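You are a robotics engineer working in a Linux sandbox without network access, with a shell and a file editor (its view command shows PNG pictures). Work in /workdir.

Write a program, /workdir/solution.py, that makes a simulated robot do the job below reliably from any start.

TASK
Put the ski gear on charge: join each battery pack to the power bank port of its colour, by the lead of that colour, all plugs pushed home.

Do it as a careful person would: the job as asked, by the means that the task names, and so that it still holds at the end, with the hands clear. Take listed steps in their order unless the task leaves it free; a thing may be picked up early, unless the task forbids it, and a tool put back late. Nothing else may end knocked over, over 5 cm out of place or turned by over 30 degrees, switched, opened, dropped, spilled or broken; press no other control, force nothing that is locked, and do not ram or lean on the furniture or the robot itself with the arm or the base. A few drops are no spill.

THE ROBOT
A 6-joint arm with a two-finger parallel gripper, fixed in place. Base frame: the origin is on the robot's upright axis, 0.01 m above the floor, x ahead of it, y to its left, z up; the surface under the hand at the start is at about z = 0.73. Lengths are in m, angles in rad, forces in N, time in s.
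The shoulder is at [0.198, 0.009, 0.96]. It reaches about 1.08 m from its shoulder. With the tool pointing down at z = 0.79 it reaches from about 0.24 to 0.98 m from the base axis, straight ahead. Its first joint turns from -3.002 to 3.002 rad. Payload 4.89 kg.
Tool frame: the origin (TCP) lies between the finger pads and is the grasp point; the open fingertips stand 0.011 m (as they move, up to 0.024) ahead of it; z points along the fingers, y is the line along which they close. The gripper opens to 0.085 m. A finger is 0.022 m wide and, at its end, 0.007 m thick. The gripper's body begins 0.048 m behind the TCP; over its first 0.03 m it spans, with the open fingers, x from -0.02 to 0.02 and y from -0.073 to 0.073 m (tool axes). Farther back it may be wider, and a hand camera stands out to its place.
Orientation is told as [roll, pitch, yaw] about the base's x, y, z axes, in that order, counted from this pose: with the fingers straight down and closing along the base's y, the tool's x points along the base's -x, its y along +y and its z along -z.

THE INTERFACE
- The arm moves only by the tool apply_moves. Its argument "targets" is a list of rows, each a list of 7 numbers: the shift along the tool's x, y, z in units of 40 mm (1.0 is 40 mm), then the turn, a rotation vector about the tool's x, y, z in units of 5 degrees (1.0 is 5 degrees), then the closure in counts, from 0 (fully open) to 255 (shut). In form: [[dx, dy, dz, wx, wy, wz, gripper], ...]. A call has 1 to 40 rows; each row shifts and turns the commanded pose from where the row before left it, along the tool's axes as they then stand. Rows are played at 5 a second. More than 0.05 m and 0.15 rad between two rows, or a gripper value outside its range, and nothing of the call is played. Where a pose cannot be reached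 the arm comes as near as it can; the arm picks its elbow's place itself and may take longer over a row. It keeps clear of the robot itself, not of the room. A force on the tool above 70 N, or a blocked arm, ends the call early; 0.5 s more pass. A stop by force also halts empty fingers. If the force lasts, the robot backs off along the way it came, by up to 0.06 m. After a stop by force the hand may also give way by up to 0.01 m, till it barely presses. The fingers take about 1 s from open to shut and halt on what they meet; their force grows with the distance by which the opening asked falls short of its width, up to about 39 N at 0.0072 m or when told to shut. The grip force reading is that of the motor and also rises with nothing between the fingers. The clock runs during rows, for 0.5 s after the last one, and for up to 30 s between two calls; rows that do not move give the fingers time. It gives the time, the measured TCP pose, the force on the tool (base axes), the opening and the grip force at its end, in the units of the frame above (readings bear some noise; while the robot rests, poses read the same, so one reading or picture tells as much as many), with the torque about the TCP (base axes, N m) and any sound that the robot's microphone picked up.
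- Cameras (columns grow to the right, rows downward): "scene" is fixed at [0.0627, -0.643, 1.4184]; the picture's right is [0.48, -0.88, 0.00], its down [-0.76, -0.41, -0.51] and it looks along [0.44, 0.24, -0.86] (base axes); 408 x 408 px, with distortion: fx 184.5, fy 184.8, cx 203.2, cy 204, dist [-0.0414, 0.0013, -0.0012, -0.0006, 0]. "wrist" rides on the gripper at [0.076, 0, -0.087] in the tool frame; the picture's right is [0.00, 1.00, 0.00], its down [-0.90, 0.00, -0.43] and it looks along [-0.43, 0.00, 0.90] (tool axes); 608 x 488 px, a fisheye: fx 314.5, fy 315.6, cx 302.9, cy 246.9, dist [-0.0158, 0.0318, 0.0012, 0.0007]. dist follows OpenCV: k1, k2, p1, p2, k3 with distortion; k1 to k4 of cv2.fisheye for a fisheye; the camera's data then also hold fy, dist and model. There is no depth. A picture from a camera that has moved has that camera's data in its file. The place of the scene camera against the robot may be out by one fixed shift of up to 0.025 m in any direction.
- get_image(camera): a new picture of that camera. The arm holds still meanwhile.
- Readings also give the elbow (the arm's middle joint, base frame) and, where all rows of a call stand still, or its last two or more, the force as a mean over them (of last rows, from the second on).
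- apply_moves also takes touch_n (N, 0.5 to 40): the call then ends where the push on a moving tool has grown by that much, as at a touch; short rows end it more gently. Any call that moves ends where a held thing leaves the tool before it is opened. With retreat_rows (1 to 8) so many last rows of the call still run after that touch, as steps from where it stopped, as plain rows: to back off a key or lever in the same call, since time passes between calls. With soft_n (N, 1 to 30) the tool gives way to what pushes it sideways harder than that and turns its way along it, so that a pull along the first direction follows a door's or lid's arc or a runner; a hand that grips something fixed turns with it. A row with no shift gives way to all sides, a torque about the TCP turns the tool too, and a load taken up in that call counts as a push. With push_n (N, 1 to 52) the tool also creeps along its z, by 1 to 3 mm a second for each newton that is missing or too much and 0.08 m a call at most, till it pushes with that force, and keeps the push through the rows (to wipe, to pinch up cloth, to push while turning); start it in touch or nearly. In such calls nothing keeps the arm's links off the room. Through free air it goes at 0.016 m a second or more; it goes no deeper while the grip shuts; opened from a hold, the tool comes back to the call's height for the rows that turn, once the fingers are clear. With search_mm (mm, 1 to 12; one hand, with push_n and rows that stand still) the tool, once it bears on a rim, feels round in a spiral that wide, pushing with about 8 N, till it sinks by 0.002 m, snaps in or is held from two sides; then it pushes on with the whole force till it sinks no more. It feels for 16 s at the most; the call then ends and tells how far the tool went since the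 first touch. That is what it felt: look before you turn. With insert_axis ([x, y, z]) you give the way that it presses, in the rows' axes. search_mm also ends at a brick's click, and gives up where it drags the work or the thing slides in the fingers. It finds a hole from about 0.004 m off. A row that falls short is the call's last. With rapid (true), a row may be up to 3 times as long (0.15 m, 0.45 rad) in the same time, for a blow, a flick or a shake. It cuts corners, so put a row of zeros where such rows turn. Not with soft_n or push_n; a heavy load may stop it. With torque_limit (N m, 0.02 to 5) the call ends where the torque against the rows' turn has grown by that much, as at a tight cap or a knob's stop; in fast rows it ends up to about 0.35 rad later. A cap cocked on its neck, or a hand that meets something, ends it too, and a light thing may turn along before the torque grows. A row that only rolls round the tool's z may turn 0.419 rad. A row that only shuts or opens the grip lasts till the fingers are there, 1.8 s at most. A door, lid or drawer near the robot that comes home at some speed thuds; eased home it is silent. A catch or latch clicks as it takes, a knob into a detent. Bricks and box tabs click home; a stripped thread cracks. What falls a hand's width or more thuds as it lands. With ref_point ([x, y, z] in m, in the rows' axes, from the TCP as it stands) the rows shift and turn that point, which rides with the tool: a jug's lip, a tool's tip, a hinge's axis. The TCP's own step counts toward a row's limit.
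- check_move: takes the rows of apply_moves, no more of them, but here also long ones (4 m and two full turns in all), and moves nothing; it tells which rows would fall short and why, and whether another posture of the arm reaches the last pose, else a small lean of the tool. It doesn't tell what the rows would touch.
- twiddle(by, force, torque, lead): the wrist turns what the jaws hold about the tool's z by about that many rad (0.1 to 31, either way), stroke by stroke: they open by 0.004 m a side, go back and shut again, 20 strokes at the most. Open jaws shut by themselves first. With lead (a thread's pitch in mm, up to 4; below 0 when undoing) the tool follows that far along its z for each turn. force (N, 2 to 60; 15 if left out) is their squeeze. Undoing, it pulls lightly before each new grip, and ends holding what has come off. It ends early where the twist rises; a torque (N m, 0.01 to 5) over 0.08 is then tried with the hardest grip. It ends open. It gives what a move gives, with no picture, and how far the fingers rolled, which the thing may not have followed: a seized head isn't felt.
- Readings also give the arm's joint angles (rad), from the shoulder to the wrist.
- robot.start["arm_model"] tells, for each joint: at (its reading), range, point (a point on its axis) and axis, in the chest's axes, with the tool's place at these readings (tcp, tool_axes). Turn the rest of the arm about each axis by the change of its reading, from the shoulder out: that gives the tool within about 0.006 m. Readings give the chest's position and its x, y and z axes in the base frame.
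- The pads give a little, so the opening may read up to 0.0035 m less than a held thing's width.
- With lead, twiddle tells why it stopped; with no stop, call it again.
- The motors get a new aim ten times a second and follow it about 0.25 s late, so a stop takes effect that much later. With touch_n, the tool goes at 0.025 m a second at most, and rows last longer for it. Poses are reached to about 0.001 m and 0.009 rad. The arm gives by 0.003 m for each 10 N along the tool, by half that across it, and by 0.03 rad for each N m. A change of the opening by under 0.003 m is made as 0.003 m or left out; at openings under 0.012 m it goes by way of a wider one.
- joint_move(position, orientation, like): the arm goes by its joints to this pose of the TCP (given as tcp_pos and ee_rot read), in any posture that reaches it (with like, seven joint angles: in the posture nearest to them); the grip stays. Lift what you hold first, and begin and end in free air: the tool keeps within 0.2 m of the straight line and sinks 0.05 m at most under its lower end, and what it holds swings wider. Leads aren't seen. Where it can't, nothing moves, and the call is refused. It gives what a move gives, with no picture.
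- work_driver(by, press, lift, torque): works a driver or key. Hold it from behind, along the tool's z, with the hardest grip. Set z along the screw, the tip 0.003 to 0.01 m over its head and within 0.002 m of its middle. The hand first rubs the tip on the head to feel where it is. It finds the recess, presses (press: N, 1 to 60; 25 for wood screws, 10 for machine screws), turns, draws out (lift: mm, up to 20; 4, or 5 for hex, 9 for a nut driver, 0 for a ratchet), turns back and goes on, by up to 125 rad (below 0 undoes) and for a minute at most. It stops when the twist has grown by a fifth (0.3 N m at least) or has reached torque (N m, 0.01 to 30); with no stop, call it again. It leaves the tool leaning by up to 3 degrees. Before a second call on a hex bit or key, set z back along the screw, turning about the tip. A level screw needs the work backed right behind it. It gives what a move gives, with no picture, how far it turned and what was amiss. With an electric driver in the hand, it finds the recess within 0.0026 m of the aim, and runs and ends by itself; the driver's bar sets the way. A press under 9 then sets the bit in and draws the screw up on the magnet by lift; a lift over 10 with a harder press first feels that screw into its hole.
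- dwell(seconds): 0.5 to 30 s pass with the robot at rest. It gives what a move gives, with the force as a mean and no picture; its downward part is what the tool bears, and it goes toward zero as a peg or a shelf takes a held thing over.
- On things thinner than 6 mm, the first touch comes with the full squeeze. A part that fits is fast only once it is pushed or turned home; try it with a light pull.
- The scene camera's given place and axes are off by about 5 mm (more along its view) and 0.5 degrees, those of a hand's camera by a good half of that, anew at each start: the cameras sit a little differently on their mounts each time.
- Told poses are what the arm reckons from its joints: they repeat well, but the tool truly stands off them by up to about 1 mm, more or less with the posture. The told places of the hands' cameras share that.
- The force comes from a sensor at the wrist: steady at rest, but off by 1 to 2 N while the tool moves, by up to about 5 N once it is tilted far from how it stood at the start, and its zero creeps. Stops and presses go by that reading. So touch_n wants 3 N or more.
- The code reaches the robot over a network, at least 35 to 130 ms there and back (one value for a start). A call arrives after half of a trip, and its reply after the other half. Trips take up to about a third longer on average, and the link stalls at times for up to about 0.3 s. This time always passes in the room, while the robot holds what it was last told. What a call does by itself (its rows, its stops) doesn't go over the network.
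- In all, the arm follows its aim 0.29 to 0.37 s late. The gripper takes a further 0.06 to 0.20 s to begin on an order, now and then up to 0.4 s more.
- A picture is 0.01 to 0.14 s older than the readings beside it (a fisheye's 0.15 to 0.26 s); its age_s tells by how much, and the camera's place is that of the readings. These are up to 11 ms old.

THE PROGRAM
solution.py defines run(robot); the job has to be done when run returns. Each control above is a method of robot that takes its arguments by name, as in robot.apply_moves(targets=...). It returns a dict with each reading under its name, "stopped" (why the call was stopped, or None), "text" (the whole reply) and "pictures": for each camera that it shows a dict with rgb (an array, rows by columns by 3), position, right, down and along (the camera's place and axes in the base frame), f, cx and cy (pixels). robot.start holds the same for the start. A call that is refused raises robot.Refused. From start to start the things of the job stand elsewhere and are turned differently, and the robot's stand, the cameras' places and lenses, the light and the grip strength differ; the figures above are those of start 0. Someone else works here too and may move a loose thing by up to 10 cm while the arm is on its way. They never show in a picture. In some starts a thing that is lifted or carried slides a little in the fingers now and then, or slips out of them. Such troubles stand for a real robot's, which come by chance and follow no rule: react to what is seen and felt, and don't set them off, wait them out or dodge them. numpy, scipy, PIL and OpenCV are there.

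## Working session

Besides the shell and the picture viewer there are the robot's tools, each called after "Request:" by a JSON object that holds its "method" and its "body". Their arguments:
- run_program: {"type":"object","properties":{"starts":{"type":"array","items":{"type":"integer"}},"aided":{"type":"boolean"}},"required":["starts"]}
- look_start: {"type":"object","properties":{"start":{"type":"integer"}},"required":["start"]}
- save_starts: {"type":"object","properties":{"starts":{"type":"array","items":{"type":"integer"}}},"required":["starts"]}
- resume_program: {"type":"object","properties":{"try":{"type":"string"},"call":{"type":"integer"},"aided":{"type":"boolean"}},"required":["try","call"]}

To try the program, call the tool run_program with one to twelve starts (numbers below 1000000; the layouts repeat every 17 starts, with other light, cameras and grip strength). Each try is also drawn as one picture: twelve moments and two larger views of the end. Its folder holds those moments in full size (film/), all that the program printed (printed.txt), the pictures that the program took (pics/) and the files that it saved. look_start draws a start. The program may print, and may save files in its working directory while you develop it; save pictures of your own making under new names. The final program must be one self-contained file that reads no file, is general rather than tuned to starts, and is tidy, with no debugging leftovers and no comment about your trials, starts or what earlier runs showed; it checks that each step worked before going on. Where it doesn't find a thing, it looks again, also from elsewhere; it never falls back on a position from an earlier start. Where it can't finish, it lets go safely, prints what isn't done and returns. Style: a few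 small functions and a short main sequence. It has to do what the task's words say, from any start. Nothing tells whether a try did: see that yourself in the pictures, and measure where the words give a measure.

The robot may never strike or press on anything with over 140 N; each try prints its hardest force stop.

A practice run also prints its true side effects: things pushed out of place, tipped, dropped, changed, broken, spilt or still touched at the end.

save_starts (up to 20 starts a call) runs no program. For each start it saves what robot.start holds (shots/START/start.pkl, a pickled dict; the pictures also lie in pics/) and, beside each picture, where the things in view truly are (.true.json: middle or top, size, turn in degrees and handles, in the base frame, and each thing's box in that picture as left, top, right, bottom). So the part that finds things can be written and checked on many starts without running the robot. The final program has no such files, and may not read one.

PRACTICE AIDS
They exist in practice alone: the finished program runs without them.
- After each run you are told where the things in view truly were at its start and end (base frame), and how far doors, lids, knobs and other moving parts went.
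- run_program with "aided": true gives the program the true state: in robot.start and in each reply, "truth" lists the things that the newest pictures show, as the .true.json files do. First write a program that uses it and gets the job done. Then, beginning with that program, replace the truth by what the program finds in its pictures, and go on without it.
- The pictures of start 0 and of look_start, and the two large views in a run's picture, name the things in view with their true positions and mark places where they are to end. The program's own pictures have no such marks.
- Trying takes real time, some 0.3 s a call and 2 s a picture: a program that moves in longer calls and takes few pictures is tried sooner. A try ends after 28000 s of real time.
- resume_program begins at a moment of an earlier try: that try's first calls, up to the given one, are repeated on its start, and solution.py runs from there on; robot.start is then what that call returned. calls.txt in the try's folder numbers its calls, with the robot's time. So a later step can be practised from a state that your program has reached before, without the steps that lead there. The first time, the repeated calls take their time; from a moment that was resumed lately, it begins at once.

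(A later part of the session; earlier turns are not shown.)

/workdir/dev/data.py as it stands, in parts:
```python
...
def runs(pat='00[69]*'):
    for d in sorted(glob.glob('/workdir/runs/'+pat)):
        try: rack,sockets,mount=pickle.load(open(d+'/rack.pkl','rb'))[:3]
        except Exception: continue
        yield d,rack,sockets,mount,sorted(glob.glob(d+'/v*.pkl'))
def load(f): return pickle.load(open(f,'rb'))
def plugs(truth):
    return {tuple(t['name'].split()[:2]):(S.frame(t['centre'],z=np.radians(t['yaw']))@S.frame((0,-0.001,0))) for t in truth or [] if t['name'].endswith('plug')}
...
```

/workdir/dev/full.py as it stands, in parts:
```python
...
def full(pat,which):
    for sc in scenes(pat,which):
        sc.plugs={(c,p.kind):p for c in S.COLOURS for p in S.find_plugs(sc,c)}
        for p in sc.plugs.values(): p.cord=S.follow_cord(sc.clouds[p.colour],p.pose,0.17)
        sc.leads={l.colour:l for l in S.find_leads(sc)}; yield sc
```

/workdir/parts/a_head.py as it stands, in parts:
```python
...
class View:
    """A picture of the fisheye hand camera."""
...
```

```bash
cd /workdir; cat parts/c_act.py
```

```text
# ---- Room for the hand

def plug_grip(lean):
    """The hand's pose on a plug, with the fingertips just clear of the table."""
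    sin, cos = np.sin(lean), np.cos(lean)
    return hand_pose((0, 0.001 - FINGERTIP * sin, FINGERTIP * cos + 0.011 * sin - 0.0059), 0, lean)


GRIPS = [plug_grip(lean) for lean in (0.45, 0.58, 0.7, 0.3, 0.15)]
CORD_GRIP = hand_pose((0, -0.002, FINGERTIP - 0.004), 0, 0.1)
HOLDS = (("flat", 0), ("round", 0), ("round", np.pi / 4), ("round", np.pi / 2))
PARKED = np.array([0, -0.165, 0.006])
LANES = np.linspace(0.17, -0.24, len(COLOURS))
LOOP = 0.168
PINCH = 0.014
PATIENCE = (60, 120, 20, 120, 20, 400)


def within(points, low, high):
    return np.all((points > low) & (points < high), axis=-1)


def level(pose):
    """The pose without its roll or a slight pitch, and not under the table."""
    x, y, z = pose[:3, 3]
    return frame((x, y, max(z, 0.0055)), x=np.arcsin(pose[2, 1]) * (abs(pose[2, 1]) > 0.05), z=heading_of(pose[:3, 1]))


def backed(hand, distance):
    return hand @ frame(-UP * distance)


def over(hand):
    return frame(UP * 0.03) @ backed(hand, 0.09)


def obstacles(scene, colour, pose, size, without=None):
    """The points of the leads, but for those of one colour in a box, and the points of all that does not give way."""
    alike = {"yellow", "orange"} if colour in ("yellow", "orange") else {colour}
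    metal = lattice((-0.004, 0.016, -0.002), (0.004, TIP, 0.002), 0.002)
    clouds = [*scene.clouds.items(), *[(plug.colour, carry(plug.pose, metal)) for plug in scene.plugs.values()]]
    loose = np.vstack([cloud[~(within(carry(inv(pose), cloud), -size / 2, size / 2) & (other in alike))]
                       for other, cloud in clouds if other != without])
    loose = loose[loose[:, 1] + 0.5 * loose[:, 2] < -0.015]
    stiff = [lattice((-0.3, 0, 0), (0.3, 0, 0.1), 0.005), lattice((-0.3, -0.008, 0), (0.3, -0.008, 0.015), 0.005)]
    for socket in scene.seated.values():
        stiff += [socket + lattice((-0.008, -0.04, -0.006), (0.008, 0, 0.006), 0.004),
                  loose[norm(loose - socket + INWARD * 0.04, axis=1) < 0.03]]
    return loose, np.vstack(stiff)


def crowding(hand, opening, loose, stiff):
    """How much is in the way of a hand that comes down along its fingers."""
    def count(points, boxes):
        local = carry(inv(hand), points)
        local[:, 1] = abs(local[:, 1]) - opening / 2
        return sum(within(local, low, high).sum() for low, high in boxes)

    mouth = [((-0.012, -1, -1), (0.012, 0.007, 0.04)), ((-0.026, -1, -1), (0, -0.005, 0.04))]
    rest = [((-0.014, -1, -1), (0.014, 0.016, 0.02)), ((-0.02, -1, -1), (0.02, 0.045, -0.017)), ((0, -1, -1), (0.1, 0.025, -0.065))]
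    caught = count(loose[loose[:, 2] > 0.018], [((-0.026, -1, -1), (0.012, -0.003, 0.04))])
    return count(loose, mouth) + 3 * caught + 5 * count(stiff, mouth + rest)


def plug_crowding(scene, plug):
    """How hard it is to grip a plug where it lies."""
    others = obstacles(scene, plug.colour, plug.pose, np.add(BODY[plug.kind], (0.009, 0.023, 0.036)))
    awkward = plug.pose[1, 1] < -0.55 or plug.misfit >= 1
    return crowding(level(plug.pose) @ GRIPS[0], BODY[plug.kind][0] + 0.01, *others) + 1000 * awkward


def free_place(scene, plug):
    """A place in the parking row with room round it and within the reach of the plug's lead."""
    loose, stiff = obstacles(scene, plug.colour, plug.pose @ frame(-INWARD * 0.06), np.array([0.026, 0.17, 0.03]), plug.colour)
    ends = [place - INWARD * 0.04 for (colour, _), place in scene.seated.items() if colour == plug.colour]
    for other in scene.plugs.values():
        if other.colour == plug.colour and other is not plug:
            loose = np.vstack([loose, carry(other.pose, lattice((-0.008, -0.03, -0.006), (0.008, 0.02, 0.006), 0.002))])

    def cost(place):
        strain = sum(max(norm(place - INWARD * 0.045 - end) - 0.23, 0) for end in ends)
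        return crowding(frame(place) @ GRIPS[0], 0.04, loose, stiff) + 10000 * strain + 2000 * norm(place - wish)

    wish = PARKED + ALONG * np.clip(plug.pose[0, 3] + 0.04, LANES[-1], LANES[0])
    return frame(min(wish + lattice((-0.1, -0.02, 0), (0.06, 0.04, 0), 0.01), key=cost))


def lane_move(scene, lead, lane):
    """A free place for a lead, if possible in its lane, and how bad it is to move the lead there now."""
    others, _ = obstacles(scene, lead.colour, lead.pose @ frame(-INWARD * 0.085), np.array([0.11, 0.26, 0.2]))
    others = others[within(others, -1, (1, -0.07, 0.03)), 0]
    cost, x = min(((abs(others - x) < 0.04).sum() + np.interp(abs(x - lane), (0, 0.02, 0.025, 0.5), (0, 40, 140, 240)), x)
                  for x in np.arange(-0.255, 0.21, 0.005))
    for other in scene.leads.values():
        if other is not lead and within(other.points - lead.points[:, None], (-0.003, -0.003, 0.001), (0.003, 0.003, 1)).any():
            cost += np.interp(other.pose[1, 3], (-0.15, -0.1), (400, 130))
    return frame((x, PARKED[1], 0)), cost


def pinch_crowding(scene, colour, pose):
    """How hard it is to pinch a cord there. A finger that lands on a plug does not get down to the cord."""
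    loose, stiff = obstacles(scene, colour, pose, np.array([PINCH - 0.002, 0.06, 0.024]))
    tops = [carry(level(plug.pose), lattice((-0.5, -0.5, 0.5), (0.5, 0.5, 0.5), 0.1) * BODY[plug.kind]) for plug in scene.plugs.values()]
    return crowding(pose @ CORD_GRIP, PINCH, loose, np.vstack([stiff, *tops]))


def lift_route(lead, pinch, place, heading, lean):
    """The hand's poses from a pinch on a lead's middle up, round to the heading, and trailing down onto a place."""
    up = [frame(lead.pose[:3, 1] * ahead + UP * height) @ pinch
          for ahead, height in ((0, 0), (0.005, 0.05), (0.04, 0.13), (0.08, 0.18), (0.12, 0.21))]
    down = [place @ frame((0, ahead - LOOP, height), z=heading)
            for ahead, height in ((0.22, 0.21), (0.16, 0.16), (0.085, 0.09), (0.045, 0.03), (0, 0.005))]
    between = frame((up[-1] + down[0])[:3, 3] / 2, z=(heading_of(pinch[:3, 1]) + heading) / 2)
    return [frame(pose[:3, 3], x=lean * pose[2, 3] / 0.21) @ frame(-pose[:3, 3]) @ pose @ CORD_GRIP for pose in (*up, between, *down)]


def lift_routes(scene, lead, place, right, misses):
    """Ways to lay a lead down with the plug of that kind on the right, best first, each with its opening.

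    After a miss the pinch goes farther from the middle. Leaning lengthens the reach.
    """
    options = [(pinch_crowding(scene, lead.colour, pose) + 10 * abs(number - 30 + 4 * misses), pose, plug.kind)
               for plug in lead.plugs for number, pose in list(enumerate(plug.cord))[22 - 2 * misses:]]
    debug("cord", [int(option[0]) for option in options])
    for _, pose, kind in sorted(options, key=lambda option: option[0])[:4]:
        overhangs = pose[1, 3] < EDGE - 0.02
        for lean, turned in itertools.product((0, 0.3, 0.6), (pose[1, 1] < 0, pose[1, 1] >= 0)):
            pinch, heading = pose @ frame(-UP * 0.004 * overhangs, z=np.pi * turned), np.pi * (((kind == right) == turned) - 0.5)
            debug("route", lean, debug_pose(pinch), kind)
            yield lift_route(lead, pinch, place, heading, lean), PINCH + 0.006 * overhangs


def pinches(scene, plug, place):
    """Pairs of hand poses that draw a plug toward a place by its cord, first those that disturb the least."""
    raised = np.vstack([cloud[cloud[:, 2] > 0.016] for cloud in scene.clouds.values()])
    raised, options = cKDTree(raised[:, :2]), []
    for number, pose in list(enumerate(plug.cord))[3:28]:
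        goal = place @ frame(-INWARD * (0.023 + 0.005 * number))
        if pose[1, 1] < -0.55:
            pose, goal = pose @ frame(z=np.pi), goal @ frame(z=np.copysign(np.pi / 2, pose[0, 1]))
        swept = raised.query_ball_point(np.linspace(pose[:2, 3], goal[:2, 3], 12)[3:], 0.015, return_length=True).max()
        options.append((pinch_crowding(scene, plug.colour, pose) + 3 * swept + 2 * number, pose @ CORD_GRIP, goal @ CORD_GRIP))
    debug("cord", [int(option[0]) for option in options])
    return [option[1:] for option in sorted(options, key=lambda option: option[0])]


# ---- Handling

def come_over(arm, hand, opening):
    arm.closure = 255 * (1 - opening / 0.0853)
    if not (arm.move(over(hand)) and arm.move(backed(hand, 0.06), step=0.005, touch_n=8)):
        raise Failed("the hand cannot get there")


def relax(arm, idle):
    """Give way till the hand neither pushes nor pulls."""
    for _ in range(3):
        load = arm.force - idle
        if norm(load) > 2:
            arm.shift(load * (0.00012, 0.00027, 0.00018) - UP * load[1] * 0.00003, step=0.004)


def grip_at(arm, hand):
    """Feel down along the fingers, take the weight off them and shut them."""
    idle = arm.force
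    arm.move(backed(hand, 0.004), step=0.005, touch_n=5)
    debug("down", (inv(hand) @ arm.pose)[:3, 3] * 1000, bool(arm.reading["stopped"]), arm.force)
    if apart(hand, arm.pose) > 0.008:
        raise Failed("something is under the fingers")
    arm.move(hand, step=0.002)
    debug("bottom", (inv(hand) @ arm.pose)[:3, 3] * 1000, arm.force - idle)
    relax(arm, idle)
    arm.open_to(0)
    if not arm.holding:
        raise Failed("the fingers shut on nothing")


def let_go(arm):
    """Open and lift; where a cord has caught on a finger, go down again and give it slack."""
    arm.open_to(max(arm.reading["gripper_width"], 0.006) + 0.007)
    for _ in range(4):
        low = arm.pose
        if low[2, 3] > 0.15:
            return
        if arm.move(backed(low, 0.03), frame(UP * 0.05) @ backed(low, 0.06), step=0.005, touch_n=6) or not arm.reading["stopped"]:
            return
        pull = arm.force * (1, 1, 0) + INWARD
        debug("FAILED snag", arm.force)
        arm.move(frame(UP * 0.003) @ low, step=0.005, touch_n=12)
        arm.shift(0.02 * pull / norm(pull), step=0.005, touch_n=6)


def pick_plug(arm, plug, grip):
    """Look once more from close by, and grip the plug by its sides."""
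    come_over(arm, level(plug.pose) @ grip, BODY[plug.kind][0] + 0.01)
    again = fit_plug([arm.look()], plug, (0.002, 0.002, 0.0005, 0.02, 0.02, 0.1))
    debug("hover", again.misfit, (inv(plug.pose) @ again.pose)[:3, 3] * 1000)
    if again.misfit > plug.misfit + 0.3:
        raise Failed("the plug is no longer there")
    moved = apart(again.pose, plug.pose) > 0.0025 or abs(again.pose[:3, 1] @ plug.pose[:3, 0]) > 0.06
    grip_at(arm, level(again.pose if moved else plug.pose) @ grip)
    debug("grip", arm.reading["gripper_width"], plug.kind)


def lay_down(arm, hand):
    if arm.holding:
        arm.move(backed(hand, max(arm.pose[2, 3] - hand[2, 3], 0.02)), backed(hand, 0.002), step=0.005, touch_n=5)


def lift_lead(arm, routes):
    """Lift a lead by its middle, so that others slide off it, and lay it down. True if it was got hold of."""
    for (hand, *route), opening in routes:
        if arm.reaches(over(hand), hand, *route):
            break
    else:
        raise Failed("the cord cannot be reached")
    come_over(arm, hand, opening)
    grip_at(arm, hand)
    debug("pinched", arm.reading["gripper_width"], arm.pose[:3, 3] * 1000)
    if not arm.move(*route, step=0.005, touch_n=6) and arm.holding:
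        debug("FAILED cut short")
        arm.move(*route[-4:], step=0.005, touch_n=6)
    return True


def draw_plug(arm, scene, plug, place):
    """Take a hemmed-in plug by its cord and draw it to a place: over loose leads, but under joined ones."""
    for hand, goal in pinches(scene, plug, place)[:8]:
        if arm.reaches(over(hand), hand, goal):
            break
    else:
        raise Failed("the cord cannot be reached")
    come_over(arm, hand, PINCH)
    grip_at(arm, hand)
    debug("pinched", arm.reading["gripper_width"], arm.pose[:3, 3] * 1000)
    lift = frame(UP * (0.007 if scene.seated else 0.035))
    if not arm.move(lift @ arm.pose, lift @ goal, frame(UP * 0.035) @ goal, frame(UP * 0.006) @ goal, step=0.005, touch_n=5):
        back = (hand - arm.pose)[:3, 3] * (1, 1, 0)
        arm.shift(back * 0.02 / max(norm(back), 0.02), step=0.005, touch_n=5)


def check_held(arm, plug, grip):
    """The plug's pose in the hand. Only its front half shows against a clear ground."""
    view, width, meant = arm.look(), arm.reading["gripper_width"], arm.pose @ inv(grip)
    view.unhidden[:], view.coloured[:] = True, False
    view.unhidden[:int(view.pixels(meant[:3, 3])[1])] = False
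    ways = [fit_plug([view], Plug(plug.colour, kind, meant, roll), (0.002, 0, 0.003, 0, 0, 0)) for kind, roll in HOLDS
            if kind == plug.kind and abs(BODY[kind][0] * np.cos(roll) + BODY[kind][2] * np.sin(roll) - width) < 0.0008]
    if not ways:
        raise Failed("the plug is not in the fingers")
    seen = min(ways, key=lambda way: way.misfit)
    x, _, z = (inv(meant) @ seen.pose)[:3, 3]
    debug("held", seen.misfit, debug_pose(inv(meant) @ seen.pose), "true", debug_true(arm, seen))
    if seen.misfit > 0.25 or abs(z) > 0.003:
        raise Failed("the plug sits askew")
    return inv(grip) @ frame((x, 0, z - np.clip(z, -0.0004, 0.0004)))


def push_home(arm, most, most_at_rim):
    """Push in short steps, giving way sideways, till the plug goes no deeper. True if it has gone in at all."""
    idle, friction, touched, arm.sounds = arm.force, 0, 0, arm.sounds.replace("snap", "")
    debug_start = arm.pose[1, 3]
    for _ in range(16):
        x, y, z = arm.force - idle
        debug("   push", (arm.pose[1, 3] - debug_start) * 1000, arm.force - idle, arm.sounds)
        if "snap" not in arm.sounds:
            touched, friction = arm.pose[1, 3] if friction < 3 else touched, -y
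        entered = "snap" in arm.sounds or arm.pose[1, 3] - touched > 0.0013
        if -y > (np.clip(friction + 8, 20, most) if entered else most_at_rim):
            break
        arm.play(arm.rows([frame((x * 0.00012, 0.002, z * 0.0002 - 0.0001)) @ arm.pose], 0.0011))
    relax(arm, idle)
    return entered


def way_up(arm, plug, socket, spread):
    """The hand's poses from the table to before a socket. A round plug swings out to the right, as far as the arm can."""
    lifted, before = backed(arm.pose, 0.06), frame((socket[0], -0.1, 0.06), x=-0.25) @ GRIPS[0]
    wide = frame(ALONG * 0.05 * (plug.kind == "round")) @ before
    ways = [(frame(ALONG * spread) @ lifted, wide), (wide, wide), (before, before)]
    return next((way for way in ways if arm.reaches(*way)), (lifted, before))


def insert(arm, plug, grip, socket, spread):
    """Bring the held plug over the other cords into its socket, trying a little aside if need be. True if it snaps in."""
    def bring(*poses):
        if not arm.move(*poses, step=0.005, touch_n=10):
            raise Failed("the plug did not get to its socket")

    def hand(*offset):
        return frame(socket - INWARD * TIP + offset) @ inv(held)

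    lifted, before = way_up(arm, plug, socket, spread)
    bring(lifted, before)
    for aside, rise in ((0, 0.0003), (0, 0.0016), (0, -0.001), (0.0015, 0.0003), (-0.0015, 0.0003)):
        held = check_held(arm, plug, grip)
        bring(hand(0, -0.025, 0.022), hand(0, -0.007, 0.02), hand(aside, -0.005, rise))
        arm.move(hand(aside, -0.002, rise), step=0.005)
        debug("before", debug_true(arm, Plug(plug.colour, plug.kind, frame(socket - INWARD * TIP)), True), arm.force)
        if push_home(arm, CFG["most"], 21):
            debug("after", debug_true(arm, Plug(plug.colour, plug.kind, frame(socket + INWARD * HOME)), True), arm.force)
            return "snap" in arm.sounds
        arm.move(hand(0, -0.008, rise), step=0.003)
        bring(hand(0, -0.012, 0.022), before)
    raise Failed("the plug did not go in")


def grips_for(arm, socket):
    """The grips with which the arm gets to a socket; the hand has to lean more at the edge of its reach."""
    return [grip for grip in GRIPS if arm.reaches(frame(socket + UP * 0.02) @ grip)] or GRIPS[2::-1]


def plug_in(arm, scene, plug, grip, socket, spare):
    """True if the plug snaps in. If it cannot go in, it is laid on the spare place.

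    A loop that tilts rolls the loose plug onto its side. Spreading the loop prevents that, and stretching it undoes it.
    """
    pick_plug(arm, plug, grip)
    pack = scene.seated.get((plug.colour, "round"))
    if pack is not None and arm.reading["gripper_width"] < BODY["flat"][2] + 0.001:
        debug("FAILED on side")
        arm.move(backed(arm.pose, 0.04), step=0.005, touch_n=5)
        side = np.sign(pack[0])
        return lay_down(arm, frame((pack[0] - 0.27 * side, -0.095, 0.009), z=1.4 * side) @ grip)
    try:
        return insert(arm, plug, grip, socket, 0.08 * (plug.kind == "round" and (plug.colour, "flat") in scene.plugs))
    except Failed:
        lay_down(arm, spare @ grip)
        raise


def press_again(arm, socket):
    """With the fingers round its cord, push on the back of a plug that is in its socket but may not be home."""
    beside = frame(socket + INWARD * (HOME - 0.004)) @ grips_for(arm, socket)[0]
    come_over(arm, beside, 0.026)
    if not arm.move(beside, frame((0, -0.031, -0.003)) @ beside, step=0.005, touch_n=6):
        raise Failed("the fingers cannot get behind the plug")
    arm.open_to(0.0055)
    push_home(arm, 46, 46)
    arm.shift(-INWARD * 0.002)
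    arm.open_to(0.02)
    return arm.move(beside, step=0.005, touch_n=6) or "snap" in arm.sounds


# ---- The job

def attempt(step, arm, *arguments):
    """Do a step and let go. Gives what the step gave, or None if it failed."""
    try:
        return step(arm, *arguments)
    except Failed as failure:
        debug("FAILED", failure)
        return None
    finally:
        let_go(arm)


def lies_well(lead, first, places):
    """Whether a lead lies open and flat on one of the places, pointing at the rack, with its first plug on the right."""
    spread = np.mean([(plug.pose - lead.pose)[0, 3] * (2 if plug.kind == first else -2) for plug in lead.plugs])
    rolled = any(plug.roll or abs(plug.pose[2, 0]) > 0.5 for plug in lead.plugs if plug.kind == "flat")
    placed = any(within((lead.pose - place)[:2, 3], (-0.03, -0.045), 0.03) for place in places)
    return placed and lead.pose[1, 1] > 0.95 and spread > 0.028 and not lead.on_edge and not rolled


def lay_out(arm, sockets, firsts):
    """Part the leads and lay them side by side, clear of where the joined ones will hang."""
    lanes, lifts, misses = dict(zip(firsts, LANES)), Counter(), Counter()
    for _ in range(CFG["rounds"]):
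        scene, moves = Scene(arm, sockets, FRONT_ROW + BACK_ROW), []
        if len(scene.leads) < len(COLOURS):
            scene = max(scene, Scene(arm, sockets, FRONT_ROW + BACK_ROW, ASIDE), key=lambda look: len(look.leads))
        for colour, lead in scene.leads.items():
            place, cost = lane_move(scene, lead, lanes[colour])
            if max(lifts[colour], misses[colour]) < 4 and not lies_well(lead, firsts[colour], (place, frame(PARKED + ALONG * lanes[colour]))):
                moves.append((cost + 30 * (lifts[colour] + misses[colour]), colour, place))
        debug("astray", len(scene.plugs), [(colour, int(cost), debug_pose(scene.leads[colour].pose), int(1000 * place[0, 3])) for cost, colour, place in moves])
        if not moves:
            return
        cost, colour, place = min(moves)
        debug("shift", colour, "lead", int(1000 * place[0, 3]), int(cost))
        if attempt(lift_lead, arm, lift_routes(scene, scene.leads[colour], place, firsts[colour], misses[colour])):
            lifts[colour], misses[colour] = lifts[colour] + 1, 0
        else:
            misses[colour] += 1


def advance(arm, scene, end, socket, tries):
    """Do the next thing that one end of a lead needs. True if it is home then."""
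    if end in scene.seated:
        debug("FAILED repress", end[0][0] + end[1][0])
        return press_again(arm, socket)
    if end not in scene.plugs and tries % len(PATIENCE) == 0:
        raise Failed("the plug was not found")
    plug = scene.plugs.get(end) or trace_plug(scene, *end)
    spare = free_place(scene, plug)
    debug("==", plug.colour, plug.kind, plug.misfit, debug_pose(plug.pose), "crowd", plug_crowding(scene, plug), "true", debug_true(arm, plug))
    if plug_crowding(scene, plug) <= PATIENCE[tries % len(PATIENCE)]:
        for grip in grips_for(arm, socket):
            if arm.reaches(over(level(plug.pose) @ grip), level(plug.pose) @ grip):
                debug("lean", np.arccos(-grip[2, 2]))
                return plug_in(arm, scene, plug, grip, socket, spare)
    debug("shift", plug.colour, plug.kind, debug_pose(plug.pose), "to", spare[:2, 3] * 1000, "crowd", plug_crowding(scene, plug))
    return draw_plug(arm, scene, plug, spare)


def join_all(arm, sockets, ends):
    """Plug the ends in, putting off any that gives trouble. Gives those left loose."""
    tries, pushed, aside = Counter(), set(), 0
    while True:
        scene = Scene(arm, sockets, FRONT_ROW, aside)
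        pushed = set() if "pop" in arm.sounds else pushed - set(scene.plugs)
        arm.sounds = ""
        loose = [end for end in ends if end not in pushed or end not in scene.seated]
        end = min(loose, key=lambda end: tries[end] // len(PATIENCE), default=None)
        if end is None or tries[end] >= 3 * len(PATIENCE) or sum(tries.values()) >= CFG["cycles"]:
            return loose
        aside = ASIDE * (-1) ** tries[end]
        if attempt(advance, arm, scene, end, sockets[end], tries[end]):
            pushed, aside = pushed | {end}, 0
        tries[end] += 1


def run(robot):
    arm = Arm(robot)
    try:
        sockets = survey_rack(arm)
    except Failed as failure:
        print(f"Not done: no lead is plugged in, since {failure}.")
        return
    debug_rack(arm, sockets)
    ends = sorted(sockets, key=lambda end: (-max(sockets[end[0], kind][0] for kind in BODY), -sockets[end][0]))
    lay_out(arm, sockets, dict(ends[::2]))
    loose = join_all(arm, sockets, ends)
    if loose:
        print("Not done: these plugs are not home:", ", ".join(" ".join(end) for end in loose[:CFG["cycles"]]))
    else:
        print("All ten plugs are home.")
```

```bash
cd /workdir; cat parts/z_debug.py; cat dev/ev.py; cat dev/pe.py; cat dev/vm.py; diff <(sed -n '/^def colour_masks/,/^def blobs/p' parts_026/a_head.py) <(sed -n '/^def colour_masks/,/^def blobs/p' parts/a_head.py); ls dev
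```

```text
import pickle as _pickle, time as _time
np.set_printoptions(precision=2, suppress=True, linewidth=200)
_LOG = []
_STATE = {"n": 0, "truth": {}, "live": False}


def debug(*a):
    line = f"[{_STATE['n']}] " + " ".join(f"{x:.4g}" if isinstance(x, float) else str(x) for x in a)
    if _STATE["live"]:
        open("log.txt", "a").write(line + "\n")
    elif not _STATE.get("quiet"):
        print(line)


class _Spy:
    def __init__(self, robot):
        self._r = robot; self.start = robot.start; self.Refused = robot.Refused
        for t in robot.start.get("truth", []) or []: _STATE["truth"][t["name"]] = t

    def __getattr__(self, name):
        def call(**kw):
            r = getattr(self._r, name)(**kw)
            _STATE["n"] += 1
            for t in r.get("truth", []) or []: _STATE["truth"][t["name"]] = t
            if name == "get_image":
                _pickle.dump({"pic": r["pictures"][kw["camera"]], "truth": r.get("truth"), "reading": _STATE.get("last"), "note": _STATE.get("note")}, open(f"v{_STATE['n']:04d}.pkl", "wb"))
                debug("|picture", kw["camera"])
            elif name == "check_move":
                if "short" in r["text"]: debug("|check", r["text"][:140])
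            else:
                _STATE["last"] = {k: v for k, v in r.items() if k not in ("pictures", "truth")}
                usual = ("time", "tcp_pos", "ee_rot", "contact_force", "torque", "gripper_width", "grasp_force", "joint", "elbow", "chest", "truth", "mean force")
                extra = [l for l in r["text"].split("\n") if not l.startswith(usual)]
                debug("|" + name, len(kw.get("targets", [])), {k: v for k, v in kw.items() if k not in ("targets", "insert_axis")} or "", "t", r["time"], r["tcp_pos"], "F", r["contact_force"], "w", r["gripper_width"], r["grasp_force"], *[e[:90] for e in extra])
            if r.get("heard") and r["heard"] != "snap": debug("HEARD", r["heard"])
            return r
        return call


_run = run


def run(robot):
    _STATE["live"] = True; debug(_os.getcwd(), CFG)
    t, c = _time.time(), _time.process_time()
    try:
        _run(_Spy(robot))
    finally:
        debug("real", _time.time() - t, "cpu", _time.process_time() - c)


def debug_pose(pose):
    return f"{(pose[:3, 3] * 1000).round(1)}{Rotation.from_matrix(pose[:3, :3]).as_euler('yxz', degrees=True)[[1, 0, 2]].round()}".replace("  ", " ").replace("  ", " ")


def debug_true(arm, plug, look=False):
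    if look: arm.look()
    t = _STATE["truth"].get(f"{plug.colour} {plug.kind} plug")
    if not t: return ""
    true = inv(arm.origin) @ frame(t["centre"], x=np.radians(t.get("tilt", 90) - 90), z=np.radians(t.get("yaw", 0))) @ frame((0, -0.001, 0))
    return debug_pose(inv(plug.pose) @ true)


def debug_rack(arm, sockets):
    _pickle.dump((arm.origin, sockets, arm.mount), open("rack.pkl", "wb"))


def debug_scene(scene):
    _pickle.dump(scene.seated, open(f"s{_STATE['n']:04d}.pkl", "wb"))
    open(f"n{_STATE['n']:04d}_{len(scene.views)}", "w")
    debug("scene", len(scene.seated))


import os as _os


def debug_hang(arm, route):
    arm.move(*route[:5], step=0.005, touch_n=6)
    cv2.imwrite(f"h{_STATE['n']:04d}.png", arm.robot._r.get_image(camera="scene")["pictures"]["scene"]["rgb"][..., ::-1])
    _STATE["n"] += 1


_survey_rack = survey_rack


def survey_rack(arm):
    if not CFG.get("rack"):
        return _survey_rack(arm)
    arm.origin, sockets, arm.mount = _pickle.load(open(f"/workdir/runs/{CFG['rack']}/rack.pkl", "rb"))
    return sockets
# ev.py pat step : perception errors against truth
from full import *
from solution import *
from multiprocessing import Pool
def one(d):
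    out=[];n=0;M={c:[0] for c in COLOURS};T={'yellow':[9],'orange':[9]}
    ss=sorted(glob.glob(d+'/s[0-9]*.pkl'))
    for sc in full(d.split('/')[-1],[int(s[-8:-4]) for s in ss[::int(sys.argv[2])]]):
        n+=1
        if len(sc.views)>7 and len(sc.leads)<5: out.append(sc.name.split(':')[1]+':nolead'+''.join(c[0] for c in COLOURS if c not in sc.leads))
        for k,t in sc.truth.items():
            if k in sc.seated: continue
            p=sc.plugs.get(k)
            if p is not None and apart(p.pose,t)<.007:
                M[k[0]].append(p.misfit)
                if k[0] in T: T[k[0]].append(p.tint*(1 if k[0]=='yellow' else -1))
            if p is None: out.append(f"{sc.name.split(':')[1]}:{k[0][0]}{k[1][0]}-")
            elif apart(p.pose,t)>0.007:
                o=min(sc.truth,key=lambda j:apart(sc.truth[j],p.pose)); out.append(f"{sc.name.split(':')[1]}:{k[0][0]}{k[1][0]}@"+(o[0][0]+o[1][0] if apart(sc.truth[o],p.pose)<.007 else '?'))
            elif k[1]=='flat' and (p.roll or abs(p.pose[2,0])>.5): out.append(f"{sc.name.split(':')[1]}:{k[0][0]}roll(z{t[2,3]*1000:.1f})")
    return d.split('/')[-1],n,[int(100*max(m)) for m in M.values()],[int(100*min(m)) for m in T.values()],' '.join(out)
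with Pool(2) as P:
    for r in P.imap(one,sorted(glob.glob('/workdir/runs/'+sys.argv[1]))): print(*r,flush=True)
from data import *
from solution import *
from collections import defaultdict
R=defaultdict(lambda:defaultdict(list)); worst=[]; fps=[]
for fn in sys.argv[1:]:
  for f,pic,P,table in load(fn):
    v=View(pic,np.eye(4),np.eye(4)); run=f.split('/')[0][4:]
    t=np.unpackbits(table)[:488*608].reshape(488,608)>0
    R[run]['fp'].append(v.coloured[t].mean() if t.any() else 0); R[run]['unk'].append((~v.unhidden)[t].mean() if t.any() else 0); fps.append((R[run]['fp'][-1],f))
    for c,k,m in P:
        lost=(v.unhidden&~v.coloured)[m].mean(); R[run]['lost'].append(lost); R[run]['own'].append(v.masks[c][m].mean())
        if c[0] in 'yo': R[run]['tint'].append(v.tint[m].mean()*(1 if c[0]=='y' else -1))
        if lost>.25:
            y,x=int(np.clip(m[0].mean(),40,448)),int(np.clip(m[1].mean(),40,568)); sl=np.s_[y-40:y+40,x-40:x+40]
            mm=np.dstack([v.unhidden*60]*3).astype(np.uint8)
            for col in COLOURS: mm[v.masks[col]]=PAL[col]
            sel=(v.unhidden&~v.coloured)[m]
            worst.append((lost,f,c,np.median(v.rgb[m][sel],0).astype(int),np.median(v.rgb[sl].reshape(-1,3),0).astype(int),np.vstack([pic['rgb'][...,::-1][sl],mm[sl]])))
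print(' | '.join(f"{r[5:]}: {(np.array(d['lost'])>.25).sum()}/{len(d['lost'])} fp{1e3*np.mean(d['fp']):.1f} u{1e3*np.mean(d['unk']):.0f} t{np.percentile(d['tint'],5):.2f}" for r,d in R.items()))
worst.sort(key=lambda w:-w[0]); print(len(worst),Counter(w[2] for w in worst),[(round(a,3),f) for a,f in sorted(fps)[-3:]])
W=worst[::max(1,len(worst)//24)][:24]
for w in W[:0]: print(f'{w[0]:.2f}',w[1][9:-4],w[2],w[3],w[4],end=' ; ')
ims=[w[5] for w in W]+[np.zeros((160,80,3),np.uint8)]*(24-len(W))
cv2.imwrite('a.png',cv2.resize(np.vstack([np.hstack(ims[:12]),np.hstack(ims[12:])]),None,fx=1.6,fy=1.6))
from data import *
from solution import *
ims=[]
for a in sys.argv[1:]:
    run,n=a.split(':'); pic=load(glob.glob(f'/workdir/runs/{run}/v{int(n):04d}.pkl')[0])['pic']; v=View(pic,np.eye(4),np.eye(4))
    m=np.dstack([v.unhidden*60]*3).astype(np.uint8)
    for col in COLOURS: m[v.masks[col]]=PAL[col]
    m[v.masks['yellow']&v.masks['orange']]=(255,255,255)
    r=pic['rgb'][...,0]
    print(a,[np.percentile(blur(r,s),[99,99.5,99.9,100]).round() for s in (1,3)])
    ims.append(cv2.resize(np.vstack([pic['rgb'][:360,:,::-1],m[:360]]),None,fx=.62,fy=.62,interpolation=cv2.INTER_AREA))
cv2.imwrite('a.png',np.hstack(ims))
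2c2
<     """Masks of the five colours, judged against the wooden table, and a tint: above 0 yellow, below 0 orange.
---
>     """Masks of the five colours, judged against the wooden table; a tint; and where glare leaves no colour to tell.
4c4
<     Glare makes yellow and orange look alike, so their masks overlap there.
---
>     Glare also makes yellow and orange look alike, so their masks overlap there: the tint is above 0 for yellow.
5a6
>     rgb = np.minimum(rgb * np.float32(254 / max(np.percentile(blur(rgb[..., 0], 1), 99.9), 215)), 255)
8,9c9,10
<     woody = (abs(hue - 31) < 13) & (abs(saturation - 0.47) < 0.18) & (value > 90)
<     wood = np.median(light[woody] if woody.any() else light.reshape(-1, 3), axis=0) + 0.1
---
>     woody = np.vstack([light[(abs(hue - 31) < 13) & (abs(saturation - 0.47) < 0.18) & (value > 90)], (190, 150, 100)])
>     wood = np.median(woody[woody[:, 0] > 0.65 * np.percentile(woody[:, 0], 85)], axis=0)
12,13c13,14
<     redness, yellowness, glare = red - green, green - blue, rgb[..., 0] > 242
<     contrast = green - cv2.medianBlur(np.clip(green * 100, 0, 255).astype(np.uint8), 91) / 100
---
>     redness, yellowness, glare = red - green, green - blue, rgb[..., 0] > 232
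>     contrast, sheen = [part - cv2.medianBlur(np.clip(part * 100, 0, 255).astype(np.uint8), 91) / 100 for part in (green, blue)]
18a20
>     washed_out = (rgb.min(2) > 225) | (sheen > 0.15) & (contrast > 0.15) & (green > 1.2) | glare & (hue < 18)
25c27
<     }, tint
---
>     }, tint, washed_out
a.png
b.png
ba0.py
base.py
cache.py
cam.py
col.pkl
col.py
colfit.py
colplot.py
colstat.py
cov.py
cr.py
crop.py
data.py
e.py
ed.py
ev.py
fp.py
full.py
grid.py
hs.py
hv.py
ih.py
jump.py
lay.py
lf.py
lg.py
m_scene0.png
m_scene1.png
m_wrist0.png
m_wrist1.png
masks.py
meas.py
miss.py
mont.py
ov.py
pe.py
pl.py
px.py
px1.pkl
scenes.py
sec.py
shape.py
show.py
sm.py
st.py
sv.py
t.py
t1.py
top.py
tp.py
tr.py
vm.py
```

```bash
cd /workdir/dev; cat full.py data.py top.py px.py; ls ../runs | tail -30; ls ../runs/026_start36 | grep -E '^(n|s)[0-9]' | head -20
```

```text
from data import *
S._STATE['quiet']=True
def full(pat,which):
    for sc in scenes(pat,which):
        sc.plugs={(c,p.kind):p for c in S.COLOURS for p in S.find_plugs(sc,c)}
        for p in sc.plugs.values(): p.cord=S.follow_cord(sc.clouds[p.colour],p.pose,0.17)
        sc.leads={l.colour:l for l in S.find_leads(sc)}; yield sc
import sys; sys.path.insert(0,'/workdir')
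import glob,pickle,cv2,numpy as np, itertools
import solution as S
def runs(pat='00[69]*'):
    for d in sorted(glob.glob('/workdir/runs/'+pat)):
        try: rack,sockets,mount=pickle.load(open(d+'/rack.pkl','rb'))[:3]
        except Exception: continue
        yield d,rack,sockets,mount,sorted(glob.glob(d+'/v*.pkl'))
def load(f): return pickle.load(open(f,'rb'))
def plugs(truth):
    return {tuple(t['name'].split()[:2]):(S.frame(t['centre'],z=np.radians(t['yaw']))@S.frame((0,-0.001,0))) for t in truth or [] if t['name'].endswith('plug')}
PAL={'blue':(255,80,0),'green':(0,200,0),'yellow':(0,255,255),'orange':(0,140,255),'red':(0,0,220)}
def overlay(v,plug,half=40,k=3):
    c=v.pixels(plug.pose[:3,3]).round().astype(int)
    g=np.stack(np.meshgrid((np.arange(2*half*k)+.5)/k-.5-half+c[0],(np.arange(2*half*k)+.5)/k-.5-half+c[1]),-1).astype(np.float32)
    im=cv2.remap(v.rgb[...,::-1].astype(np.uint8),g,None,cv2.INTER_CUBIC)
    m=cv2.remap((v.masks[plug.colour]*150+v.unhidden*40+v.coloured*40).astype(np.uint8),g,None,cv2.INTER_NEAREST); m=np.dstack([m]*3)
    d=S.beyond_plug(v,plug.kind,plug.pose,g.reshape(-1,2)).reshape(g.shape[:2])
    im[abs(d)<.17]=(0,0,0); m[abs(d)<.2]=(0,0,255)
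    return np.vstack([im,m])
import re
def tool(r,rack):
    rd=r['reading']; return np.linalg.inv(rack)@S.frame(rd['tcp_pos'],x=rd['ee_rot'][0],y=rd['ee_rot'][1],z=rd['ee_rot'][2])@S.frame(y=np.pi)
def true_pose(t,rack): return np.linalg.inv(rack)@S.frame(t['centre'],x=np.radians(t['tilt']-90),z=np.radians(t['yaw']))@S.frame((0,-0.001,0))
def tagged(pat,tag):
    """pictures whose call number carries the tag in the log; with nearest true plug"""
    for d,rack,sockets,mount,fs in runs(pat):
        for l in open(d+'/log.txt'):
            m=re.match(r'\[(\d+)\] '+tag+' ',l)
            if not m: continue
            r=load(f'{d}/v{int(m[1]):04d}.pkl'); T=tool(r,rack); c=S.carry(T,(0,0,.075 if tag=='hover' else .02))
            ts=[t for t in r['truth'] or [] if t['name'].endswith('plug') and 'tilt' in t and 'yaw' in t]
            if not ts: continue
            t=min(ts,key=lambda t:np.linalg.norm(true_pose(t,rack)[:3,3]-c))
            yield d.split('/')[-1]+':'+m[1],S.View(r['pic'],rack,mount),T,S.Plug(*t['name'].split()[:2],true_pose(t,rack))
class Sc: pass
def scenes(pat,which=None):
    for d,rack,sockets,mount,fs in runs(pat):
        ss=sorted(glob.glob(d+'/s[0-9]*.pkl'))
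        for i,s in enumerate(ss):
            n=int(s[-8:-4])
            if which is not None and i not in which and i-len(ss) not in which and n not in which: continue
            rs=[load(f) for f in [f for f in fs if int(f[-8:-4])<=n][-nviews(d,n):]]
            sc=Sc(); sc.views=[S.View(r['pic'],rack,mount) for r in rs]; sc.seated=load(s); sc.clouds=S.carve(sc.views); sc.sockets=sockets
            sc.truth={tuple(t['name'].split()[:2]):true_pose(t,rack) for r in rs for t in r['truth'] or [] if t['name'].endswith('plug') and 'tilt' in t and 'yaw' in t}
            sc.name=d.split('/')[-1]+':'+str(n)
            yield sc

def nviews(d,n):
    g=glob.glob(f'{d}/n{n:04d}_*'); return int(g[0].split('_')[-1]) if g else 7
# top.py cols scale run:n,n ...   top-down mosaic (z=3mm plane) of the scan
from data import *
ims=[]; sc=float(sys.argv[2])
X,Y=np.meshgrid(np.arange(.33,-.35,-.001/sc),np.arange(-.37,.01,.001/sc)); P=np.dstack([X,Y,0*X+.004])
for a in sys.argv[3:]:
    r,ii=a.split(':'); d,rack,sockets,mount,fs=next(runs(r)); ss=sorted(glob.glob(d+'/s[0-9]*.pkl'))
    for i in ii.split(','):
        n=int(ss[int(i)][-8:-4]) if abs(int(i))<25 else int(i)
        vs=[S.View(load(f)['pic'],rack,mount) for f in [f for f in fs if int(f[-8:-4])<=n][-nviews(d,n):]]
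        best=np.full(X.shape,9.); im=np.zeros((*X.shape,3),np.uint8)
        for v in vs:
            px=v.pixels(P).astype(np.float32); ok=cv2.remap(cv2.morphologyEx(v.unhidden.astype(np.uint8),cv2.MORPH_CLOSE,np.ones((15,15))),px,None,cv2.INTER_NEAREST)>0
            c=abs(X-v.pose[0,3])+4*abs(v.pose[1,3]+.12)+9*~ok; m=c<best; best[m]=c[m]
            im[m]=cv2.remap(v.rgb[...,::-1].astype(np.uint8),px,None,cv2.INTER_LINEAR)[m]
        cv2.putText(im,f'{d.split("start")[1]}:{n}',(5,15),0,.5,(255,255,255),2); ims.append(im)
cols=int(sys.argv[1])
while len(ims)%cols: ims.append(ims[0]*0)
cv2.imwrite('/workdir/dev/a.png',np.vstack([np.hstack(ims[j:j+cols]) for j in range(0,len(ims),cols)]))
# cache of views with true plug outlines, for the colour masks
from data import *
from solution import *
import random; random.seed(0)
out=[]
for d,rack,sockets,mount,fs in runs(sys.argv[1]):
    ss=[int(s[-8:-4]) for s in sorted(glob.glob(d+'/s[0-9]*.pkl'))]
    pick=[f for n in ss[:11] for f in [f for f in fs if int(f[-8:-4])<=n][-nviews(d,n):]]
    for f in random.sample(pick,min(len(pick),60 if d.endswith(('t44','t39','t10')) else 20)):
        r=load(f); v=View(r['pic'],rack,mount); P=[]
        for t in r['truth'] or []:
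            if t['name'].endswith('plug') and 'tilt' in t and 'yaw' in t:
                c,k=t['name'].split()[:2]; T=true_pose(t,rack)
                if T[1,3]>-0.03: continue
                m=v.shadow(carry(T,CORNERS*(np.array(BODY[k])-(0.004,0.008,0.003))))
                right, down = (np.argwhere(m)[:,::-1]-v.centre).T/v.focal[:,None]
                if m.sum()>50 and (down<0.11).all() and (np.hypot(right,down)<.98).all(): P.append((c,k,np.nonzero(m)))
        g=np.indices(v.tint.shape)[::-1].transpose(1,2,0); q=v.on_plane(g,np.zeros(3),UP)
        table=within(q[...,:2],(-0.3,-0.26),(0.3,-0.05))&(g[...,1]<v.centre[1]+30)&(norm(g-v.centre,axis=2)<300)
        big=np.any([b for b,_ in blobs(v.coloured,60)]+[table&False],axis=0)
        for c,k,m in P: big[m]=True
        table&=~ndimage.binary_dilation(big,iterations=9)
        out.append((f[14:],r['pic'],P,np.packbits(table)))
pickle.dump(out,open(sys.argv[2],'wb')); print(len(out))
021_start9
022_start7
023_start7
024_start7
025_start0
025_start10
025_start11
025_start12
025_start13
025_start15
025_start3
025_start4
025_start5
025_start6
026_start34
026_start35
026_start36
026_start38
026_start39
026_start40
026_start41
026_start42
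026_start44
026_start45
026_start48
026_start50
027_start35
028_start35
029_start35
030_start35
n0044_13
n0082_13
n0123_13
n0149_13
n0189_13
n0229_13
n0269_13
n0307_13
n0345_13
n0359_7
n0403_7
n0428_7
n0475_7
n0520_7
n0564_7
n0594_7
n0637_7
n0685_7
n0732_7
n0778_7
```

```bash
cd /workdir/dev; cat > nl.py <<'E'
from full import *
from solution import *
for sc in full(sys.argv[1],[int(a) for a in sys.argv[2:]]):
    print(sc.name,{k[0][0]+k[1][0]:len(p.cord) for k,p in sc.plugs.items()},{c[0]:len(v) for c,v in sc.clouds.items()})
E
export OMP_NUM_THREADS=1; (python3 nl.py 026_start36 0 2 4 6 & python3 nl.py 026_start40 0 2 4 6; wait); ls ../runs/026_start36/v00[2-4]*; python3 vm.py 026_start36:22 026_start36:36 026_start36:40
```

```text
026_start36:44 {'rf': 33, 'rr': 33, 'of': 33, 'or': 33, 'yr': 33, 'yf': 33, 'gf': 7, 'gr': 4, 'bf': 33, 'br': 33} {'r': 5014, 'o': 4962, 'y': 4570, 'g': 2606, 'b': 9571}
026_start36:123 {'rr': 33, 'rf': 33, 'or': 31, 'of': 18, 'yr': 33, 'yf': 33, 'gf': 5, 'gr': 0, 'bf': 33, 'br': 33} {'r': 5727, 'o': 4059, 'y': 4669, 'g': 2578, 'b': 8717}
026_start36:189 {'rr': 33, 'rf': 33, 'or': 31, 'of': 33, 'yr': 33, 'yf': 33, 'gf': 33, 'gr': 33, 'bf': 33, 'br': 33} {'r': 6688, 'o': 7011, 'y': 6941, 'g': 2632, 'b': 9572}
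026_start36:269 {'rr': 33, 'rf': 33, 'of': 33, 'or': 33, 'yr': 33, 'yf': 33, 'gf': 33, 'gr': 33, 'bf': 33, 'br': 33} {'r': 7073, 'o': 4903, 'y': 4913, 'g': 2562, 'b': 10510}
026_start40:44 {'rf': 33, 'rr': 33, 'or': 33, 'of': 33, 'yr': 33, 'yf': 33, 'gf': 33, 'gr': 32, 'br': 33, 'bf': 33} {'r': 4516, 'o': 10322, 'y': 10032, 'g': 2650, 'b': 9113}
026_start40:122 {'rr': 33, 'rf': 33, 'or': 33, 'of': 33, 'yr': 33, 'yf': 33, 'gf': 33, 'gr': 2, 'br': 33, 'bf': 33} {'r': 5314, 'o': 11775, 'y': 11685, 'g': 2625, 'b': 9114}
026_start40:200 {'rr': 33, 'rf': 33, 'or': 33, 'of': 33, 'yf': 33, 'yr': 33, 'gr': 7, 'gf': 5, 'bf': 33, 'br': 33} {'r': 5429, 'o': 11383, 'y': 11798, 'g': 2460, 'b': 9704}
026_start40:254 {'rr': 23, 'rf': 22, 'or': 13, 'of': 21, 'yr': 17, 'yf': 27, 'gf': 24, 'gr': 16, 'br': 33, 'bf': 33} {'r': 3497, 'o': 6180, 'y': 6064, 'g': 2528, 'b': 9542}
../runs/026_start36/v0020.pkl
../runs/026_start36/v0022.pkl
../runs/026_start36/v0024.pkl
../runs/026_start36/v0026.pkl
../runs/026_start36/v0028.pkl
../runs/026_start36/v0030.pkl
../runs/026_start36/v0032.pkl
../runs/026_start36/v0034.pkl
../runs/026_start36/v0036.pkl
../runs/026_start36/v0038.pkl
../runs/026_start36/v0040.pkl
../runs/026_start36/v0042.pkl
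../runs/026_start36/v0044.pkl
026_start36:22 [array([251., 254., 255., 255.]), array([242., 247., 253., 254.])]
026_start36:36 [array([246., 252., 254., 255.]), array([236., 242., 251., 254.])]
026_start36:40 [array([249., 253., 255., 255.]), array([242., 248., 253., 254.])]
```

View /workdir/dev/a.png

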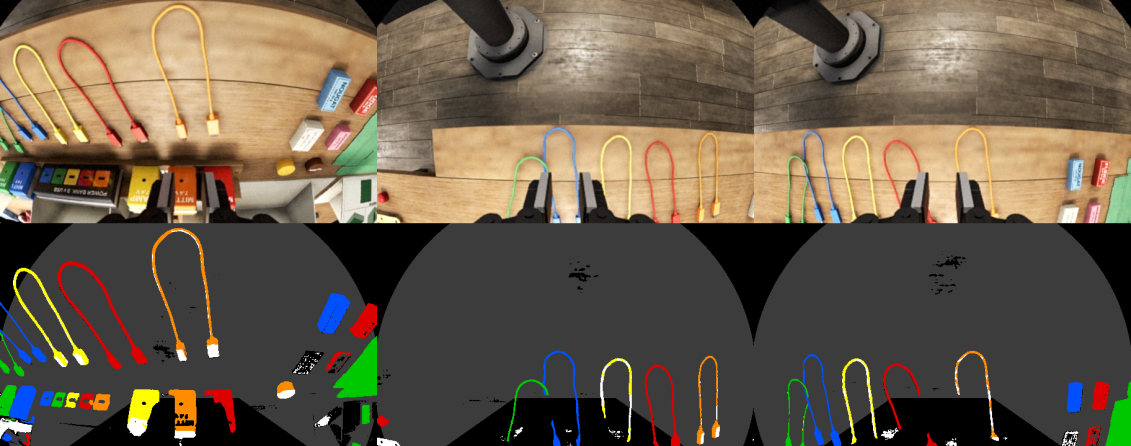

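```bash
cd /workdir/dev; cat > gc.py <<'E'
from data import *
from solution import *
src=open('/workdir/parts_026/a_head.py').read(); ns={}; exec(src,ns); old=ns['colour_masks']
run,n=sys.argv[1].split(':'); n=int(n)
d,rack,sockets,mount,fs=next(runs(run))
rows=[]
for f in [f for f in fs if int(f[-8:-4])<=n][-13:]:
    pic=load(f)['pic']; v=View(pic,rack,mount); o=old(pic['rgb'].astype(np.float32))[0]
    print(f[-8:-4],[(c[0],int((o[c]&v.unhidden).sum()),int((v.masks[c]&v.unhidden).sum())) for c in ('green','blue','red')])
E
mv gc.py gcmp.py; python3 gcmp.py 026_start36:123;  python3 vm.py 026_start36:99 026_start36:101 026_start36:103
```

```text
0099 [('g', 8997, 8982), ('b', 3136, 3128), ('r', 4920, 4782)]
0101 [('g', 6472, 6426), ('b', 5048, 5033), ('r', 5419, 5337)]
0103 [('g', 3413, 3387), ('b', 5426, 5404), ('r', 5011, 4938)]
0105 [('g', 3896, 3879), ('b', 5855, 5841), ('r', 5768, 5734)]
0107 [('g', 3440, 3438), ('b', 2150, 2147), ('r', 3015, 3001)]
0109 [('g', 3118, 3102), ('b', 2972, 2969), ('r', 2738, 2722)]
0111 [('g', 2523, 2497), ('b', 2233, 2227), ('r', 2444, 2422)]
0113 [('g', 263, 263), ('b', 604, 603), ('r', 2012, 1885)]
0115 [('g', 276, 275), ('b', 565, 565), ('r', 2289, 2183)]
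0117 [('g', 494, 494), ('b', 1372, 1367), ('r', 2632, 2459)]
0119 [('g', 4109, 4099), ('b', 2064, 2041), ('r', 3304, 3081)]
0121 [('g', 8733, 8727), ('b', 2529, 2494), ('r', 3514, 3418)]
0123 [('g', 10265, 10261), ('b', 2247, 2217), ('r', 3500, 3364)]
026_start36:99 [array([242., 252., 254., 255.]), array([235., 243., 253., 254.])]
026_start36:101 [array([245., 249., 254., 255.]), array([238., 243., 250., 254.])]
026_start36:103 [array([246., 252., 254., 255.]), array([240., 247., 254., 254.])]
```

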